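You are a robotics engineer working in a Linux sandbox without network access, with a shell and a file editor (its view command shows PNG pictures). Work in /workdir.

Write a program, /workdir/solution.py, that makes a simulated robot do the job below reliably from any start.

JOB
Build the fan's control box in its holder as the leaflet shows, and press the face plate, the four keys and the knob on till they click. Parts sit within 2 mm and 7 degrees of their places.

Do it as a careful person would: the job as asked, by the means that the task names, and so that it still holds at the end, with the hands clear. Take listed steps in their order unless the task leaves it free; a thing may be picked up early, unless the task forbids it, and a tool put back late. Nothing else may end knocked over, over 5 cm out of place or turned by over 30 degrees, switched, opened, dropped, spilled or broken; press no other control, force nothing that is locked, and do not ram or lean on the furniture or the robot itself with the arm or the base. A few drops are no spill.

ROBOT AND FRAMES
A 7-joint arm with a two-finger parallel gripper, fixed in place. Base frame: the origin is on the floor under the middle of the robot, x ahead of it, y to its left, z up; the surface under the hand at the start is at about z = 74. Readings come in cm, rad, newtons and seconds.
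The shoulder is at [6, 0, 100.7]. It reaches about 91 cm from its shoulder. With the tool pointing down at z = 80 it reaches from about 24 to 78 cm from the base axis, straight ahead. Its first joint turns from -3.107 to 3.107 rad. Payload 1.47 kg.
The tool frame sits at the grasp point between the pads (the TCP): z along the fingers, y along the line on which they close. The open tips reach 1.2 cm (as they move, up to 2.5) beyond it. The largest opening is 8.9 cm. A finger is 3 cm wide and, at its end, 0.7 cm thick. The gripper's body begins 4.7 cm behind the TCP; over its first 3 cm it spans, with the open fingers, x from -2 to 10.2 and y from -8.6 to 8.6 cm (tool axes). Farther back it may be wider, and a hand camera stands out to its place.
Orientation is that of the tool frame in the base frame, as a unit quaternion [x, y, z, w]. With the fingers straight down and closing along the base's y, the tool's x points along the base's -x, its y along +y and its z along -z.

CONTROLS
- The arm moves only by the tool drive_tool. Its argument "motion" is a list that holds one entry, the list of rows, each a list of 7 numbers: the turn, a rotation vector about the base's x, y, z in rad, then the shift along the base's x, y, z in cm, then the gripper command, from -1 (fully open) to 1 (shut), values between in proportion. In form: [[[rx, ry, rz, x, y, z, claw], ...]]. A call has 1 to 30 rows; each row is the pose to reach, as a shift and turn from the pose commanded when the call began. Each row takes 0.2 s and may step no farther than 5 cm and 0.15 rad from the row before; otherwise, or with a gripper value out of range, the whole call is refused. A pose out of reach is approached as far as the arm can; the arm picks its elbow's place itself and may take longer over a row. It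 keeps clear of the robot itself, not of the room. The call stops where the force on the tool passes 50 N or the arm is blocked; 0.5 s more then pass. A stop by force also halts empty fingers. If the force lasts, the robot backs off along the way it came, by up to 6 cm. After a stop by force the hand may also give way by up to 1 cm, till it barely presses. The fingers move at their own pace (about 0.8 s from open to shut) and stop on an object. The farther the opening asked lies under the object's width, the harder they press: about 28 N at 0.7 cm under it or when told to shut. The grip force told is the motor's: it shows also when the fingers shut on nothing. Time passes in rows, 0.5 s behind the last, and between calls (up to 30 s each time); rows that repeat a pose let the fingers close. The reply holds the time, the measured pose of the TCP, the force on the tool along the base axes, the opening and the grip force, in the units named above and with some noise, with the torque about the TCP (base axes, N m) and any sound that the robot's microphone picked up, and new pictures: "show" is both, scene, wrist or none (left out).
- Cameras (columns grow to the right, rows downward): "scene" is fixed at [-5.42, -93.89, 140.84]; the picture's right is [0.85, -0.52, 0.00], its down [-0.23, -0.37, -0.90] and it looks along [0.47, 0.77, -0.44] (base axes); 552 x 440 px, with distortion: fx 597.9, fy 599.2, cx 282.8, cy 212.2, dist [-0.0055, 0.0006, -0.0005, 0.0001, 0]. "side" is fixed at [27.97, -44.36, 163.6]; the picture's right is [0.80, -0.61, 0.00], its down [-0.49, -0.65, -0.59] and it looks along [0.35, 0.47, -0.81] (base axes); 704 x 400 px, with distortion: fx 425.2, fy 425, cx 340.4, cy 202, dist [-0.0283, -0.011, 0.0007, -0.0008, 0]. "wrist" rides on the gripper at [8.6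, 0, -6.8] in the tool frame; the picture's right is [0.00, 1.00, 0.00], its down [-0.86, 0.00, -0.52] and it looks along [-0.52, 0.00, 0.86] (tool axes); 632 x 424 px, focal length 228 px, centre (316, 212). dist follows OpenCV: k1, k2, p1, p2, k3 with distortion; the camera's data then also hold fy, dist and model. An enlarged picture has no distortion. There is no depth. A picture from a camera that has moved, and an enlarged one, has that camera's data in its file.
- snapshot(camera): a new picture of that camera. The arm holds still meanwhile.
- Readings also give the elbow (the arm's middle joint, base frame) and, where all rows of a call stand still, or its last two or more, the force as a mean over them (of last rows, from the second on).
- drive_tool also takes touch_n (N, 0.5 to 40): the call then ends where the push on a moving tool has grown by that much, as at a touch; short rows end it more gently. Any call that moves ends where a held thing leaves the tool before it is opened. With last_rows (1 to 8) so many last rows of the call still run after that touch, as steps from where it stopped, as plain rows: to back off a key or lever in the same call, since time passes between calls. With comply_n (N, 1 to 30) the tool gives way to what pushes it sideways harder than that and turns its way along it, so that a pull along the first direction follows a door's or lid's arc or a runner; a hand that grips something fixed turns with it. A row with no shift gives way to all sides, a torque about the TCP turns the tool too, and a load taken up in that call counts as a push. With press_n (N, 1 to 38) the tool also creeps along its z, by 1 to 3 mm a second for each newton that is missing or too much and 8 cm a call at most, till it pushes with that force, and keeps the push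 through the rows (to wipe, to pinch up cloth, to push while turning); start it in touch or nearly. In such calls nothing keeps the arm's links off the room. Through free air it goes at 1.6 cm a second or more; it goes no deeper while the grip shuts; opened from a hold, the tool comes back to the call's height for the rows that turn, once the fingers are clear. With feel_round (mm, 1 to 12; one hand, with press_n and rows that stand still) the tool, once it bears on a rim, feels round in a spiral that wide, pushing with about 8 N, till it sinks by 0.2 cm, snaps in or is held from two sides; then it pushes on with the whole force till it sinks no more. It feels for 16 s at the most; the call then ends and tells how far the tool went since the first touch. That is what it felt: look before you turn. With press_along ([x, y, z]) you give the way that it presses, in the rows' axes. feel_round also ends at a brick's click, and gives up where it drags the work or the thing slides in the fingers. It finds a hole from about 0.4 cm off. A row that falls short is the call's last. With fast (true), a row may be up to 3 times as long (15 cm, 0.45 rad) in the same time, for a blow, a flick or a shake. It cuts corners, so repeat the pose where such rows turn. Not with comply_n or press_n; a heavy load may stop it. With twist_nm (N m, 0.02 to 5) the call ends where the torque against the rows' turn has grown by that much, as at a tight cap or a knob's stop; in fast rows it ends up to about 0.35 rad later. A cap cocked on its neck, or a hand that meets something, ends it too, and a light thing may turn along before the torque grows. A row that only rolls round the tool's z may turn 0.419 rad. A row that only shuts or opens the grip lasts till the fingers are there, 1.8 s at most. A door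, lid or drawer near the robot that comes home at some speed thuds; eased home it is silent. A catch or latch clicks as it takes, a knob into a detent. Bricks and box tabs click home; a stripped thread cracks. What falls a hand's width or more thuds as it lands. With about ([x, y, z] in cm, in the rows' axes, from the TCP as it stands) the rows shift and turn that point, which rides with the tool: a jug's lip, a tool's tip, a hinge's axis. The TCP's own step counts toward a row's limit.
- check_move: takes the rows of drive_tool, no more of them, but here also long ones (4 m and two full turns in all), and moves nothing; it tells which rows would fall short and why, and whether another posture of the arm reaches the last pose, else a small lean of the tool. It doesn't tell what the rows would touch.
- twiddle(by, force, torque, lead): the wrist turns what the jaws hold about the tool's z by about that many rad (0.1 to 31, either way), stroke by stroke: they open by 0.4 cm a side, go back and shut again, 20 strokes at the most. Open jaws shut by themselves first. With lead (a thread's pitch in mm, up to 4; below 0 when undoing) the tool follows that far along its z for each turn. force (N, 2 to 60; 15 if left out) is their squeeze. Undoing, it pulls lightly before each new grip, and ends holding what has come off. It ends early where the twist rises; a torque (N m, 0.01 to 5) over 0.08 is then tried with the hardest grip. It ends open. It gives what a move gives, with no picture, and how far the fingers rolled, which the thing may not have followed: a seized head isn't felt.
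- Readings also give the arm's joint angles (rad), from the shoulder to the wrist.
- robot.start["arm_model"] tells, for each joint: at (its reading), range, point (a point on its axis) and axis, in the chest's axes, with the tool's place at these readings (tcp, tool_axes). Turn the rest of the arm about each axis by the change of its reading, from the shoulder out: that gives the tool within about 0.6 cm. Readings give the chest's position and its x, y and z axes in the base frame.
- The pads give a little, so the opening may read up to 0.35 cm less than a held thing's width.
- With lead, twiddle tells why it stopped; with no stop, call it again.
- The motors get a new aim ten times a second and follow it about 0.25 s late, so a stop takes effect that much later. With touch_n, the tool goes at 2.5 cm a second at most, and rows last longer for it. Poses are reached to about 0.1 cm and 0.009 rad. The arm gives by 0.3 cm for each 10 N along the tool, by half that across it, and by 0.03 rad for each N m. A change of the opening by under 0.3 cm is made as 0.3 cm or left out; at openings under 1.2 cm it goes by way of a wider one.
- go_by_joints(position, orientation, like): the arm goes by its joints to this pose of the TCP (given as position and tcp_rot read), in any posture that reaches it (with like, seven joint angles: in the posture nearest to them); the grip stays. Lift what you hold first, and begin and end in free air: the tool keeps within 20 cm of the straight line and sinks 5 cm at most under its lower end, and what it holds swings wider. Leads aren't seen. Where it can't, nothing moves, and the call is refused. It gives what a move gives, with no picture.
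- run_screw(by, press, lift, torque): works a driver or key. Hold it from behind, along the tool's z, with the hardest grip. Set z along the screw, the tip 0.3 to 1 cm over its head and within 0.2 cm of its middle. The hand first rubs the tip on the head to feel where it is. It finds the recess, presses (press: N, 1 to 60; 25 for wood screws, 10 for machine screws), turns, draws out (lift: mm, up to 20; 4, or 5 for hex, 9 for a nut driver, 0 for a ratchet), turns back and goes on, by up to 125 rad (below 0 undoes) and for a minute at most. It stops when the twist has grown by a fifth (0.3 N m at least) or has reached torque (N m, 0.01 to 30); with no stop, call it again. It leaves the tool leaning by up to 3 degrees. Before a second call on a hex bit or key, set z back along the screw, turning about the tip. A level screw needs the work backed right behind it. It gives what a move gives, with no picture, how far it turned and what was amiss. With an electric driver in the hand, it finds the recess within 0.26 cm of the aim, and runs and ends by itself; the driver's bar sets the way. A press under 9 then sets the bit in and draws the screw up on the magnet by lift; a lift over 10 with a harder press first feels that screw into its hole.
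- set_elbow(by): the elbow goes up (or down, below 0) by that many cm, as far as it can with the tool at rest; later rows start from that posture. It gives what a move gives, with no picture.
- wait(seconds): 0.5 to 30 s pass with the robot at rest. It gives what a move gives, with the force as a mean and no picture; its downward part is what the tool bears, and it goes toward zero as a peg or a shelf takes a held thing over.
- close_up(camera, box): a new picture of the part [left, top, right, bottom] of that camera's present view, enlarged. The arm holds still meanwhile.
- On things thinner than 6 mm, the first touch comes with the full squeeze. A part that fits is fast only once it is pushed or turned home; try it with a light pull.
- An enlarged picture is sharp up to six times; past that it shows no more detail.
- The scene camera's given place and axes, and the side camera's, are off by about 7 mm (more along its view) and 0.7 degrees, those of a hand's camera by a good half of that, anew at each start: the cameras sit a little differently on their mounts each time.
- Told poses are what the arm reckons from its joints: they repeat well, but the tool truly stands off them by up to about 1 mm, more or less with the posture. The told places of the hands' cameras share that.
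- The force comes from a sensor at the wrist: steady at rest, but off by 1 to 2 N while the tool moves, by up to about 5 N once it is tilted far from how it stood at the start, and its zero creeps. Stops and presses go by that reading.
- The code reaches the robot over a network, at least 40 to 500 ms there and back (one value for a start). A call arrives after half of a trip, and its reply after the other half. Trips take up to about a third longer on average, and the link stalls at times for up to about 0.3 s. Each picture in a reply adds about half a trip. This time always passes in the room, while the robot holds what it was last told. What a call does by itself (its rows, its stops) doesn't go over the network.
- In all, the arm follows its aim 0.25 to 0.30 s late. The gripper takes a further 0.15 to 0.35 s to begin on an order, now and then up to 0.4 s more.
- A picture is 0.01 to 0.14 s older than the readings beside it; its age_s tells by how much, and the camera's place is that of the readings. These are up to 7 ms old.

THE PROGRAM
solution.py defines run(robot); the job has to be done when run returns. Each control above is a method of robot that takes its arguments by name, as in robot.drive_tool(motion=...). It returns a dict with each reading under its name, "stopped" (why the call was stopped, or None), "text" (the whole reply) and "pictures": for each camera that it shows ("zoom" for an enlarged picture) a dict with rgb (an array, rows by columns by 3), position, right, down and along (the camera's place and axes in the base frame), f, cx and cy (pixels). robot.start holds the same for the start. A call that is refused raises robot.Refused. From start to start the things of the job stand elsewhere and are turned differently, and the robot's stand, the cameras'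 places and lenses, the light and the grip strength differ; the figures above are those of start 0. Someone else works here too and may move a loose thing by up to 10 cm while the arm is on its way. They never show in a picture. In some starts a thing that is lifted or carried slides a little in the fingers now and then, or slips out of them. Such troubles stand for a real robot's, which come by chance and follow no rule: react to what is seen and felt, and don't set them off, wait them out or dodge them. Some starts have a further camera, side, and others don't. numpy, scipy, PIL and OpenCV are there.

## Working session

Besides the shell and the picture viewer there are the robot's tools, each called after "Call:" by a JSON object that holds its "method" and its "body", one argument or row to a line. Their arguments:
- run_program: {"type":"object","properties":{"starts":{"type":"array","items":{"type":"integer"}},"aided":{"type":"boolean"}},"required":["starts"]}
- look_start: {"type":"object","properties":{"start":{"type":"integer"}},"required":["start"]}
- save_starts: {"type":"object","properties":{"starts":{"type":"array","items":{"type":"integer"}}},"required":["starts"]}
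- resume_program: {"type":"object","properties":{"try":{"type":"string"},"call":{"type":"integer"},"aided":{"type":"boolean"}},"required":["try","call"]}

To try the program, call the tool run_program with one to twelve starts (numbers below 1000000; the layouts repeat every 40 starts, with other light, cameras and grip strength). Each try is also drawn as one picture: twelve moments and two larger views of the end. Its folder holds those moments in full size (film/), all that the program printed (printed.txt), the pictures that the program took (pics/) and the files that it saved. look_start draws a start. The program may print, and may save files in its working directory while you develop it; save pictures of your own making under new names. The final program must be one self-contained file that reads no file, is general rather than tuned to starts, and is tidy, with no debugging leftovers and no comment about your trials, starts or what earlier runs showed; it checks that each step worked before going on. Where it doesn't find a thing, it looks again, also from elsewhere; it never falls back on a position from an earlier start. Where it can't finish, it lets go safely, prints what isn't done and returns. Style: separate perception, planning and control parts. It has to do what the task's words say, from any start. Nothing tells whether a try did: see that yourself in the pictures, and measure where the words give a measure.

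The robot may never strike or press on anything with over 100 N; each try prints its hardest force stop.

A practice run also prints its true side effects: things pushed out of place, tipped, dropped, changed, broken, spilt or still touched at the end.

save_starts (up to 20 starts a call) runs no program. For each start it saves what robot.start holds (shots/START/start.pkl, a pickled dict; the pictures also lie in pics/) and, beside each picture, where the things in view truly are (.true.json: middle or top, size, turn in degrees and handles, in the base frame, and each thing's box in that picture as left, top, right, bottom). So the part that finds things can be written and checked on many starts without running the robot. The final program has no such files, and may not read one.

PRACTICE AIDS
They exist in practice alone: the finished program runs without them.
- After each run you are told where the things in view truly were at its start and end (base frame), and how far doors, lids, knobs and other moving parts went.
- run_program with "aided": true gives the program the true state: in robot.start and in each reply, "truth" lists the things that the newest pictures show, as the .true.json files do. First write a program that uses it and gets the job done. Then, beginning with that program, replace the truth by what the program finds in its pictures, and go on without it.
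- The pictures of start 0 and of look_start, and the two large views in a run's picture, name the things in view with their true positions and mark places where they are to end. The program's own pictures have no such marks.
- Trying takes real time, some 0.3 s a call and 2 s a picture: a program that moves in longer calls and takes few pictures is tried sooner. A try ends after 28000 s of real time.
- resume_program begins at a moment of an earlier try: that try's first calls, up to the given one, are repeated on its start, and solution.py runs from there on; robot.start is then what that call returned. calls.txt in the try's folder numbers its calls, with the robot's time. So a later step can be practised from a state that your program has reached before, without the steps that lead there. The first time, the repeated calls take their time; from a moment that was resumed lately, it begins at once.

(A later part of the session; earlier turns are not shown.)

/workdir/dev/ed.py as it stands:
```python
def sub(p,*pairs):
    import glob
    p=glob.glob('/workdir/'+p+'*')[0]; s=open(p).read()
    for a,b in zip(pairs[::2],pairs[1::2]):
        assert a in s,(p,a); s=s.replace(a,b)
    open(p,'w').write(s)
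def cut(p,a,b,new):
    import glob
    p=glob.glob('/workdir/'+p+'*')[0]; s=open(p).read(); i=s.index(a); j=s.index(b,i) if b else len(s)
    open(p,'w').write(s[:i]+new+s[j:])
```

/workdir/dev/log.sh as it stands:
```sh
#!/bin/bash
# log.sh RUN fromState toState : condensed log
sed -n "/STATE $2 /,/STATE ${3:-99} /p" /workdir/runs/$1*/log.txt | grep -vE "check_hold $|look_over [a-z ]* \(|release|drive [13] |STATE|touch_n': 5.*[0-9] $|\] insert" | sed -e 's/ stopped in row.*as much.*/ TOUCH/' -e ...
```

```bash
cd /workdir; cp -r src dev/src_v1
grep -E "touch_n': (33|6)" runs/017_start0/log.txt | tail -14 | cut -c1-220; grep STATE runs/017_start0/log.txt | tail -8
```

```text
[310]    drive 12 {'touch_n': 6} [61.19, 2.22, 79.22]  F [-1.0, 0.3, -0.2] gap 4.41 stopped in row 9: the force on the tool changed by as much a
[328]    drive 14 {'touch_n': 6} [61.16, 4.9, 80.32]  F [-1.1, 0.2, 0.1] gap 0.91 stopped in row 13: the force on the tool changed by as much 
[366]    drive 26 {'touch_n': 6} [61.13, 8.0, 79.27]  F [-0.5, 0.7, 0.1] gap 5.81 stopped in row 24: the force on the tool changed by as much 
[372]    drive 24 {'touch_n': 33} [63.26, 7.91, 80.74]  F [-1.8, -1.1, 2.2] gap 0.0 stopped in row 23: the force on the tool changed by as much  heard: snap
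[389]    drive 13 {'touch_n': 6} [61.13, 7.73, 81.7]  F [-1.1, 0.5, 0.2] gap 2.58 stopped in row 10: the force on the tool changed by as much 
[395]    drive 24 {'touch_n': 33} [61.15, 7.3, 82.52]  F [-2.2, -0.1, 3.2] gap 0.0 stopped in row 19: the force on the tool changed by as much  heard: snap
[412]    drive 13 {'touch_n': 6} [61.12, 10.16, 81.7]  F [-1.7, -0.1, 0.3] gap 2.58 stopped in row 11: the force on the tool changed by as much 
[418]    drive 24 {'touch_n': 33} [61.16, 9.76, 82.54]  F [-3.1, -1.0, 2.9] gap 0.0 stopped in row 20: the force on the tool changed by as much  heard: snap
[435]    drive 14 {'touch_n': 6} [61.11, 12.58, 81.71]  F [-0.6, 0.1, 0.3] gap 2.58 stopped in row 11: the force on the tool changed by as much 
[441]    drive 24 {'touch_n': 33} [61.14, 12.23, 82.53]  F [-2.5, -0.7, 3.0] gap 0.0 stopped in row 19: the force on the tool changed by as much  heard: snap
[458]    drive 13 {'touch_n': 6} [61.1, 14.99, 81.65]  F [-1.1, 0.5, 0.5] gap 2.58 stopped in row 11: the force on the tool changed by as much 
[464]    drive 24 {'touch_n': 33} [61.12, 14.62, 82.53]  F [-2.3, -0.3, 2.7] gap 0.0 stopped in row 20: the force on the tool changed by as much  heard: snap
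[481]    drive 14 {'touch_n': 6} [61.18, 2.19, 82.17]  F [-0.5, 0.5, -0.7] gap 3.12 stopped in row 7: the force on the tool changed by as much a
[487]    drive 24 {'touch_n': 33} [61.27, 2.15, 82.38]  F [-2.2, -0.3, 3.3] gap 0.0 stopped in row 22: the force on the tool changed by as much  heard: snap
[312] STATE 11 call 312 cpu 29 t 572.1
[330] STATE 12 call 330 cpu 30 t 604.3
[373] STATE 13 call 373 cpu 32 t 683.6
[396] STATE 14 call 396 cpu 32 t 729.9
[419] STATE 15 call 419 cpu 33 t 774.4
[442] STATE 16 call 442 cpu 34 t 816.0
[465] STATE 17 call 465 cpu 35 t 861.7
[488] STATE 18 call 488 cpu 36 t 904.0
```

View /workdir/runs/017_start0/film.png

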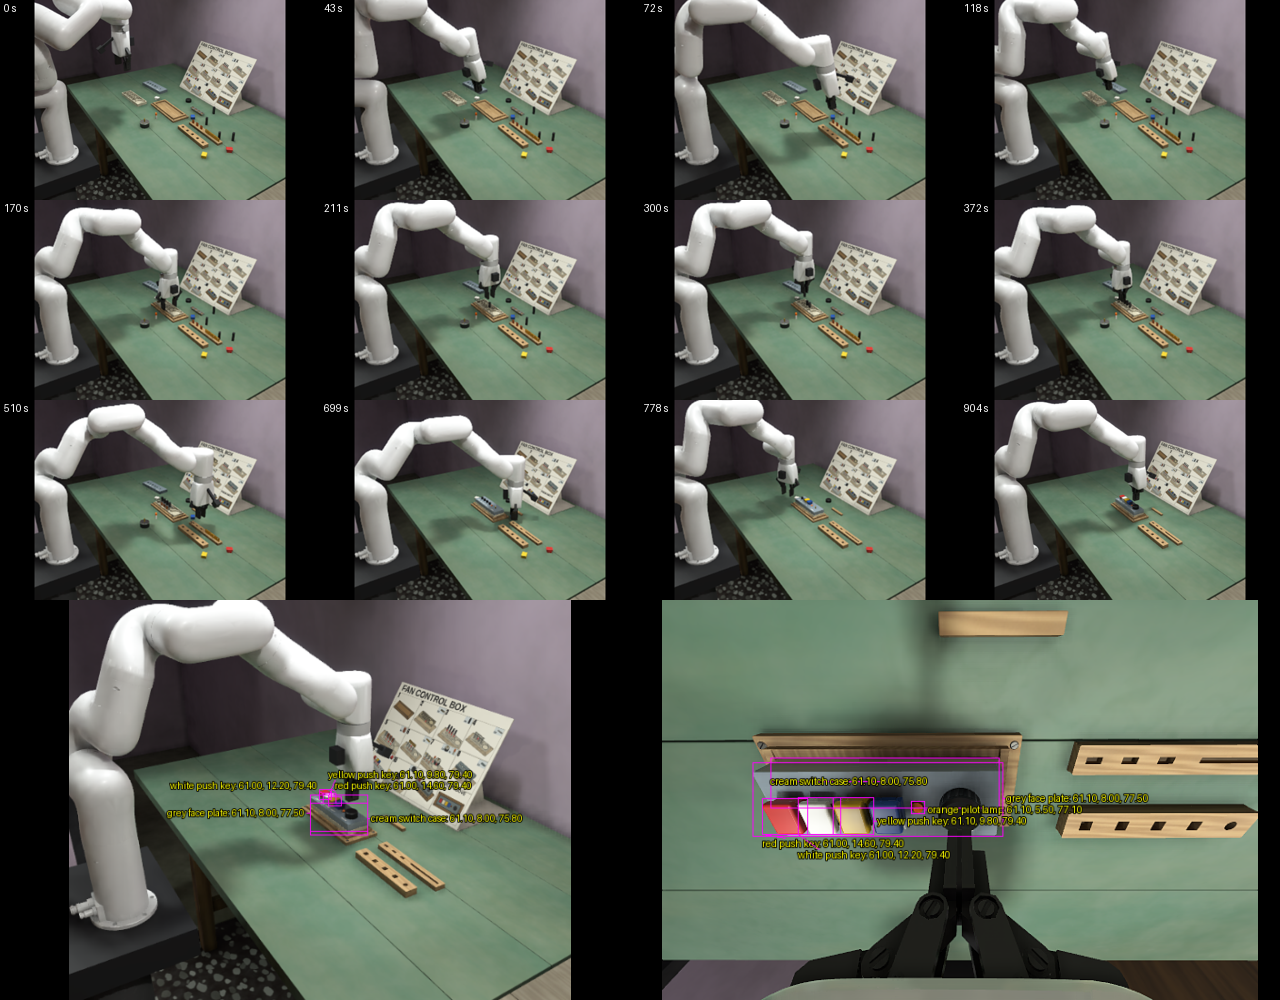

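```bash
cd /workdir && ls && wc -l src/*.py
```

```text
__pycache__
dev
pics
runs
shots
solution.py
src
start0
v
  391 src/10_geometry.py
  245 src/20_fitting.py
  195 src/30_survey.py
  102 src/35_recognising.py
  277 src/40_planning.py
   63 src/50_control.py
  290 src/60_job.py
 1563 total
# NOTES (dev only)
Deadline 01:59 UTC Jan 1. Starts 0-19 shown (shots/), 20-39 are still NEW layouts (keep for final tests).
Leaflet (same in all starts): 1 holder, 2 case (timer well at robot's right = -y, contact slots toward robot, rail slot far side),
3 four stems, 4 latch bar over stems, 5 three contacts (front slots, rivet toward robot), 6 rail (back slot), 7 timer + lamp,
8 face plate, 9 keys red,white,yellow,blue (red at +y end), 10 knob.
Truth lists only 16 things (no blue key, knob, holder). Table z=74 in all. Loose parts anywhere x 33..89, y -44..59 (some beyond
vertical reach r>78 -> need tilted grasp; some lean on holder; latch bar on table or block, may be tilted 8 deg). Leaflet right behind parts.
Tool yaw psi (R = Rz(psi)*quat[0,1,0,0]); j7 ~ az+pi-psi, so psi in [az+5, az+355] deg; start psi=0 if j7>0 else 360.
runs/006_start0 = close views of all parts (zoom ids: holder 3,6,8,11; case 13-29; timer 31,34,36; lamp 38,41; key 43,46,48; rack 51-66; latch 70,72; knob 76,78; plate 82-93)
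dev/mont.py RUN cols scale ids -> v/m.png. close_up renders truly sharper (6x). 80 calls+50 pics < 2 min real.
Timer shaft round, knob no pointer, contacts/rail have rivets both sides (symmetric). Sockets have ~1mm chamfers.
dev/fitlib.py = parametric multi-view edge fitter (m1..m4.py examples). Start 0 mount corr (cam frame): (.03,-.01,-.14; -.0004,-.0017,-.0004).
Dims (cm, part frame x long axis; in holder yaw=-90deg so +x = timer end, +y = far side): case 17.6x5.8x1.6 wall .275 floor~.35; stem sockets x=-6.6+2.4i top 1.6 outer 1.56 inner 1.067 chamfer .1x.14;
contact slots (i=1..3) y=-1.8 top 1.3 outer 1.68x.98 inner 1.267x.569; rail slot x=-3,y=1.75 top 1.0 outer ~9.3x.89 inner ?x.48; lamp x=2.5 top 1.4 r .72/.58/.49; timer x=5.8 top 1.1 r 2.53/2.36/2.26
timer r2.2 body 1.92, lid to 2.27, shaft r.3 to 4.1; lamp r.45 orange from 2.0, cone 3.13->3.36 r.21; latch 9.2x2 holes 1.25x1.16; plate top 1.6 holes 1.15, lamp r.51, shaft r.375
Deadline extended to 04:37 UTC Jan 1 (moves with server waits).
```

```bash
cd /workdir && cat src/00* src/10_geometry.py
```

```text
"""Builds the fan control box in its holder, in the order of the leaflet.

The file has five parts: geometry and part models, perception, planning, control, and the job.
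Lengths are in cm, angles in rad, poses are 4 x 4 matrices.  A part's own frame has its origin in
the middle of its underside, z up and x along its length (in the box: towards the timer).
"""
import copy
from dataclasses import dataclass
from functools import lru_cache
from itertools import product

import cv2
import numpy as np
from scipy.spatial.transform import Rotation

# ======================================================================================
# Geometry and part models
# ======================================================================================

DEG = np.pi / 180
UP = np.array([0.0, 0.0, 1.0])
inv = np.linalg.inv


def shift(x=0.0, y=0.0, z=0.0):
    pose = np.eye(4)
    pose[:3, 3] = x, y, z
    return pose


def turn(x=0.0, y=0.0, z=0.0):
    """The pose of a rotation vector."""
    pose = np.eye(4)
    pose[:3, :3] = cv2.Rodrigues(np.array([x, y, z], float))[0]
    return pose


def place(x, y, z, yaw):
    return shift(x, y, z) @ turn(z=yaw)


def apply(pose, points):
    return np.asarray(points, float) @ pose[:3, :3].T + pose[:3, 3]


def nudged(pose, step, pivot):
    """The pose shifted by step[:3] and turned by step[3:] about a point of its own."""
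    centre = apply(pose, pivot)
    return shift(*(centre + step[:3])) @ turn(*step[3:]) @ shift(*-centre) @ pose


def rotation_of(pose):
    return Rotation.from_matrix(pose[:3, :3]).as_rotvec()


def yaw_of(pose):
    return np.arctan2(pose[1, 0], pose[0, 0])


def tilt_of(pose):
    return np.arccos(np.clip(pose[2, 2], -1, 1))


def wrap(angle, period=2 * np.pi):
    return (angle + period / 2) % period - period / 2


def ramp(value, zero, one):
    return np.clip((value - zero) / (one - zero), 0, 1)


def corners(low, high):
    return np.array([[x, y, z] for x in (low[0], high[0]) for y in (low[1], high[1])
                     for z in (low[2], high[2])], float)


class Shape:
    """A rigid thing: the edges that a camera sees of it and the convex solids that it fills."""

    def __init__(self):
        self.lines = []       # sharp edges, as pairs of points
        self.cylinders = []   # upright cylinders, whose outline depends on the viewpoint
        self.cushions = []    # boxes with rounded edges, likewise
        self.solids = []      # rows (nx, ny, nz, d): inside is n . p <= d
        self.bounds = []      # (low, high) corners of each solid

    def line(self, start, end):
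        self.lines.append((start, end))

    def loop(self, points, trim=0.0):
        points = np.array(points, float)
        for start, end in zip(points, np.roll(points, -1, 0)):
            cut = (end - start) / np.linalg.norm(end - start) * trim
            self.line(start + cut, end - cut)

    def rect(self, x, y, z, length, width, trim=0.0):
        self.loop([(x + i * length / 2, y + j * width / 2, z)
                   for i, j in ((-1, -1), (1, -1), (1, 1), (-1, 1))], trim)

    def circle(self, x, y, z, radius):
        angles = np.linspace(0, 2 * np.pi, 32 if radius > 1 else 16, endpoint=False)
        radius *= 1 + (np.pi / len(angles)) ** 2 / 3
        self.loop([(x + radius * np.cos(a), y + radius * np.sin(a), z) for a in angles])

    def solid(self, x, y, bottom, top, length, width):
        low = np.array([x - length / 2, y - width / 2, bottom])
        high = np.array([x + length / 2, y + width / 2, top])
        self.solids.append(np.column_stack([np.vstack([np.eye(3), -np.eye(3)]), np.r_[high, -low]]))
        self.bounds.append((low, high))

    def walls(self, x, y, bottom, top, length, width, thickness):
        for side in (-1, 1):
            self.solid(x + side * (length - thickness) / 2, y, bottom, top, thickness, width)
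            self.solid(x, y + side * (width - thickness) / 2, bottom, top, length, thickness)

    def box(self, x, y, bottom, top, length, width, trim=0.0):
        """A box with sharp edges, or with rounded upright corners if trim is given."""
        self.rect(x, y, bottom, length, width, trim)
        self.rect(x, y, top, length, width, trim)
        self.solid(x, y, bottom, top, length, width)
        if not trim:
            for corner in corners(*self.bounds[-1])[::2]:
                self.line(corner, corner + (top - bottom) * UP)

    def cushion(self, bottom, top, length, width, radius):
        self.cushions.append((np.array([0, 0, (bottom + top) / 2]),
                              np.array([length, width, top - bottom]) / 2 - radius, radius))
        gap = 0.35 * radius
        self.solid(0, 0, bottom + gap, top - gap, length - 2 * gap, width - 2 * gap)
        self.bounds[-1] = (np.array([-length / 2, -width / 2, bottom]), np.array([length / 2, width / 2, top]))

    def cylinder(self, bottom, top, radius):
        self.circle(0, 0, bottom, radius)
        self.circle(0, 0, top, radius)
        self.cylinders.append((bottom, top, radius))
        sides = [(np.cos(a), np.sin(a), 0, 0.98 * radius) for a in np.arange(16) * np.pi / 8]
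        self.solids.append(np.array(sides + [(0, 0, 1, top), (0, 0, -1, -bottom)]))
        self.bounds.append((np.array([-radius, -radius, bottom]), np.array([radius, radius, top])))

    def done(self):
        self.lines = np.array(self.lines, float).reshape(-1, 2, 3)
        self.low = np.min([low for low, _ in self.bounds], 0)
        self.high = np.max([high for _, high in self.bounds], 0)
        self.size = self.high - self.low
        self.middle = (self.low + self.high) / 2
        self.corners = corners(self.low, self.high)
        return self

    def edges(self, eye):
        """All edges as seen from eye (in the shape's frame), hidden ones included."""
        outline = []
        for bottom, top, radius in self.cylinders:
            distance = np.hypot(eye[0], eye[1])
            if distance > radius:
                for side in (-1, 1):
                    angle = np.arctan2(eye[1], eye[0]) + side * np.arccos(radius / distance)
                    x, y = radius * np.cos(angle), radius * np.sin(angle)
                    outline.append(((x, y, bottom), (x, y, top)))
        for centre, half, radius in self.cushions:
            for axis in range(3):
                along, first, second = np.roll(np.eye(3), -axis, 0)
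                for a, b in ((first, second), (first, -second), (-first, second), (-first, -second)):
                    middle = centre + (a + b) * half
                    if (a @ (eye - middle)) * (b @ (eye - middle)) < 0:
                        out = a * abs(b @ (eye - middle)) + b * abs(a @ (eye - middle))
                        middle = middle + radius * out / np.linalg.norm(out)
                        outline.append((middle - along * half, middle + along * half))
        return np.concatenate([self.lines, np.array(outline, float).reshape(-1, 2, 3)])

    def hides(self, eye, points):
        """Which of the points lie behind one of the solids, seen from eye."""
        hidden = np.zeros(len(points), bool)
        rays = points - eye
        for faces in self.solids:
            slope = rays @ faces[:, :3].T
            slope[np.abs(slope) < 1e-9] = 1e-9
            reach = (faces[:, 3] - 0.005 - faces[:, :3] @ eye) / slope
            enter = np.where(slope < 0, reach, 0).max(1)
            leave = np.where(slope > 0, reach, 1).min(1)
            hidden |= np.maximum(enter, 0) < np.minimum(leave, 1)
        return hidden

    def distance(self, points):
        """Signed distance of the points from the solids (never more than the true one)."""
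        nearest = np.full(len(points), np.inf)
        for faces in self.solids:
            beyond = points @ faces[:, :3].T - faces[:, 3]
            gap = beyond.max(1)
            if len(faces) == 6:
                gap = np.where(gap > 0, np.linalg.norm(np.maximum(beyond, 0), axis=1), gap)
            nearest = np.minimum(nearest, gap)
        return nearest

    def skin(self, spacing):
        """Points all over the solids' surfaces; larger solids get them farther apart."""
        points = []
        for low, high in self.bounds:
            step = max(spacing, np.max(high - low) / 14)
            axes = [np.linspace(a, b, int(np.ceil((b - a) / step)) + 1) for a, b in zip(low, high)]
            grid = np.stack(np.meshgrid(*axes), -1).reshape(-1, 3)
            points.append(grid[(np.isclose(grid, low) | np.isclose(grid, high)).any(1)])
        return np.concatenate(points)


# Places in the case's frame.
STEM_X = (0.6, -1.8, -4.2, -6.6)
LAMP_X, TIMER_X = 2.5, 5.8
CONTACT_Y, RAIL_Y = -1.8, 1.75
CASE_FLOOR, CASE_TOP = 0.4, 1.6
HOLDER_FLOOR = 1.0
# Places of the contacts and the rail along their rack, and the depth of its slots.
RACK_CONTACT_X, RACK_RAIL_X, RACK_FLOOR = (-8.5, -5.5, -2.5), 4.8, 0.38


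def case_shape():
    shape = Shape()
    shape.rect(0, 0, 0, 17.6, 5.8)
    shape.rect(0, 0, CASE_TOP, 17.6, 5.8)
    shape.rect(0, 0, CASE_TOP, 17.05, 5.25)
    shape.walls(0, 0, 0, CASE_TOP, 17.6, 5.8, 0.275)
    shape.solid(0, 0, 0, CASE_FLOOR, 17.6, 5.8)
    sockets = [(x, 0, 1.6, 1.562, 1.562, 0.248) for x in STEM_X]
    sockets += [(x, CONTACT_Y, 1.3, 1.682, 0.982, 0.207) for x in STEM_X[:3]]
    sockets += [(-3, RAIL_Y, 1.0, 9.27, 0.89, 0.204)]
    for x, y, top, length, width, wall in sockets:
        shape.rect(x, y, top, length, width, 0.15)
        shape.rect(x, y, top, length - 2 * wall + 0.205, width - 2 * wall + 0.205, 0.15)
        shape.rect(x, y, top - 0.142, length - 2 * wall, width - 2 * wall, 0.1)
        shape.walls(x, y, 0, top - 0.05, length, width, wall - 0.07)
    for x, top, radii in ((LAMP_X, 1.4, (0.718, 0.577)), (TIMER_X, 1.08, (2.533, 2.361))):
        for radius in radii:
            shape.circle(x, 0, top, radius)
    return shape.done()


def holder_shape():
    shape = Shape()
    shape.cushion(0, HOLDER_FLOOR, 21.6, 9.2, 0.15)
    shape.rect(0, 0, 1.78, 19.33, 7.52)
    shape.rect(0, 0, 1.78, 18.01, 6.21)
    shape.rect(0, 0, HOLDER_FLOOR, 19.33, 7.52)
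    shape.rect(0, 0, HOLDER_FLOOR, 17.72, 5.92)
    shape.walls(0, 0, HOLDER_FLOOR, 1.55, 19.33, 7.52, 0.8)
    shape.walls(0, 0, 1.55, 1.78, 19.33, 7.52, 0.655)
    for x in (-10.2, 10.2):
        for y in (-3.8, 3.8):
            shape.circle(x, y, 1.02, 0.37)
    return shape.done()


def plate_shape():
    shape = Shape()
    shape.box(0, 0, 0, 1.7, 17.6, 5.8, 0.25)
    for x in STEM_X:
        shape.rect(x, 0, 1.7, 1.146, 1.146)
    shape.circle(LAMP_X, 0, 1.7, 0.51)
    shape.circle(TIMER_X, 0, 1.7, 0.376)
    return shape.done()


def bar_shape():
    shape = Shape()
    shape.box(0, 0, 0, 0.4, 9.2, 2.0, 0.25)
    for x in STEM_X:
        shape.rect(x + 3, 0, 0.4, 1.24, 1.16)
    return shape.done()


def timer_shape():
    shape = Shape()
    shape.cylinder(0, 2.2, 2.2)
    shape.circle(0, 0, 1.92, 2.2)
    shape.circle(0, 0, 2.3, 2.115)
    shape.cylinder(2.3, 4.0, 0.3)
    shape.circle(0, 0, 4.1, 0.215)
    return shape.done()


def lamp_shape():
    shape = Shape()
    shape.cylinder(0, 3.15, 0.45)
    shape.circle(0, 0, 2.03, 0.45)
    shape.circle(0, 0, 3.4, 0.21)
    shape.solid(0, 0, 3.15, 3.4, 0.3, 0.3)
    return shape.done()


def knob_shape():
    shape = Shape()
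    shape.cylinder(0, 1.3, 1.545)
    shape.circle(0, 0, 1.5, 1.355)
    shape.solid(0, 0, 1.3, 1.5, 1.9, 1.9)
    return shape.done()


def key_shape():
    shape = Shape()
    shape.box(0, 0, 0, 0.9, 1.93, 1.98)
    shape.cushion(0.85, 1.48, 2.0, 2.6, 0.18)
    return shape.done()


def plain_shape(length, width, height, radius):
    shape = Shape()
    shape.cushion(0, height, length, width, radius)
    return shape.done()


def leaflet_shape():
    """The board leans back from its lower edge, which is the x axis; its foot lies behind it."""
    shape = Shape()
    shape.solid(0, 7, 0, 26.5, 43, 14)
    shape.solids[0] = np.vstack([shape.solids[0], (0, -np.cos(27 * DEG), np.sin(27 * DEG), 0)])
    return shape.done()


SHAPES = {
    'case': case_shape(), 'plate': plate_shape(), 'bar': bar_shape(), 'timer': timer_shape(),
    'lamp': lamp_shape(), 'knob': knob_shape(), 'key': key_shape(),
    'stem': plain_shape(0.98, 0.98, 4.01, 0.1),
    'contact': plain_shape(1.19, 0.51, 2.31, 0.08),
    'rail': plain_shape(8.78, 0.39, 2.3, 0.07),
    'holder': holder_shape(), 'leaflet': leaflet_shape(),
    'contact rack': plain_shape(20.0, 2.6, 1.1, 0.05),
    'spare rack': plain_shape(18.0, 3.0, 1.6, 0.05),
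    'block': plain_shape(8.0, 1.1, 0.87, 0.05),
}
# The turn about its z after which a part looks and fits the same (0: any turn).
SYMMETRY = {'case': 2 * np.pi, 'plate': 2 * np.pi, 'stem': np.pi / 2, 'timer': 0, 'lamp': 0, 'knob': 0}

TOOL_DOWN = turn(y=np.pi)
CAMERA_IN_TOOL = shift(8.64, 0, -6.74) @ turn(y=-np.arcsin(0.5168)) @ turn(z=np.pi / 2)
WIDEST = 8.89


def tip_reach(gap):
    """How far the finger tips stand beyond the TCP; they swing forward as they close."""
    return np.interp(gap, (0, 1.3, 2.2, 3.6, 4.4, 5.3, 6.2, 7.08, 8.0, 8.89),
                     (2.46, 2.5, 2.5, 2.44, 2.36, 2.22, 2.05, 1.82, 1.54, 1.21))


@lru_cache(maxsize=64)
def hand_shape(gap):
    """Fingers, links, body and camera in the tool frame, with the finger edges the camera sees."""
    shape = Shape()
    tip = tip_reach(gap)
    for side in (-1, 1):
        pad, back = side * gap / 2, side * (gap / 2 + 0.7)
        shape.solid(0, side * (gap / 2 + 0.1), tip - 4.2, tip - 0.1, 2.96, 0.2)
        shape.solid(0, side * (gap / 2 + 0.45), tip - 4.2, tip, 3.2, 0.5)
        shape.solid(0, side * (gap / 2 + 1.05), tip - 4.2, tip - 0.85, 1.7, 0.72)
        shape.solid(0, side * (gap / 2 + 1.2), -4.7, tip - 3.6, 3.0, 2.0)
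        shape.solid(0, side * (gap / 2 + 2.9), -7.5, tip - 5.2, 2.0, 4.0)
        shape.line((1.375, pad + side * 0.2, tip), (1.375, back, tip))
        shape.line((1.59, back, tip - 0.5), (1.59, back, tip - 3.6))
        shape.line((1.2, pad, tip - 0.13), (-1.2, pad, tip - 0.13))
        shape.line((-1.46, pad, tip - 0.5), (-1.46, pad, tip - 3.0))
        shape.line((0.785, back + side * 0.69, tip - 1.2), (0.785, back + side * 0.69, tip - 3.4))
    shape.solid(-0.2, 0, -17, -4.7, 7.5, 10.5)
    shape.solid(0, 0, -32, -17, 10, 10)
    shape.done()
    shape.body = np.concatenate([shape.skin(0.25), plain_shape(7.0, 4.2, 5.2, 0.1).skin(0.7) + (7, 0, -10)])
    return shape


@dataclass(eq=False)
class Thing:
    """Something on the table, and what is known about it."""
    kind: str
    tint: str
    pose: np.ndarray = None
    exact: bool = False       # the pose comes from a close look, not just from the survey
    built_in: bool = False

    @property
    def shape(self):
        return SHAPES[self.kind]

    @property
    def name(self):
        return f'{self.tint} key' if self.kind == 'key' else self.kind

    @property
    def symmetry(self):
        return SYMMETRY.get(self.kind, np.pi)

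    @property
    def centre(self):
        return apply(self.pose, self.shape.middle)

cat: 'src/00*': No such file or directory
```

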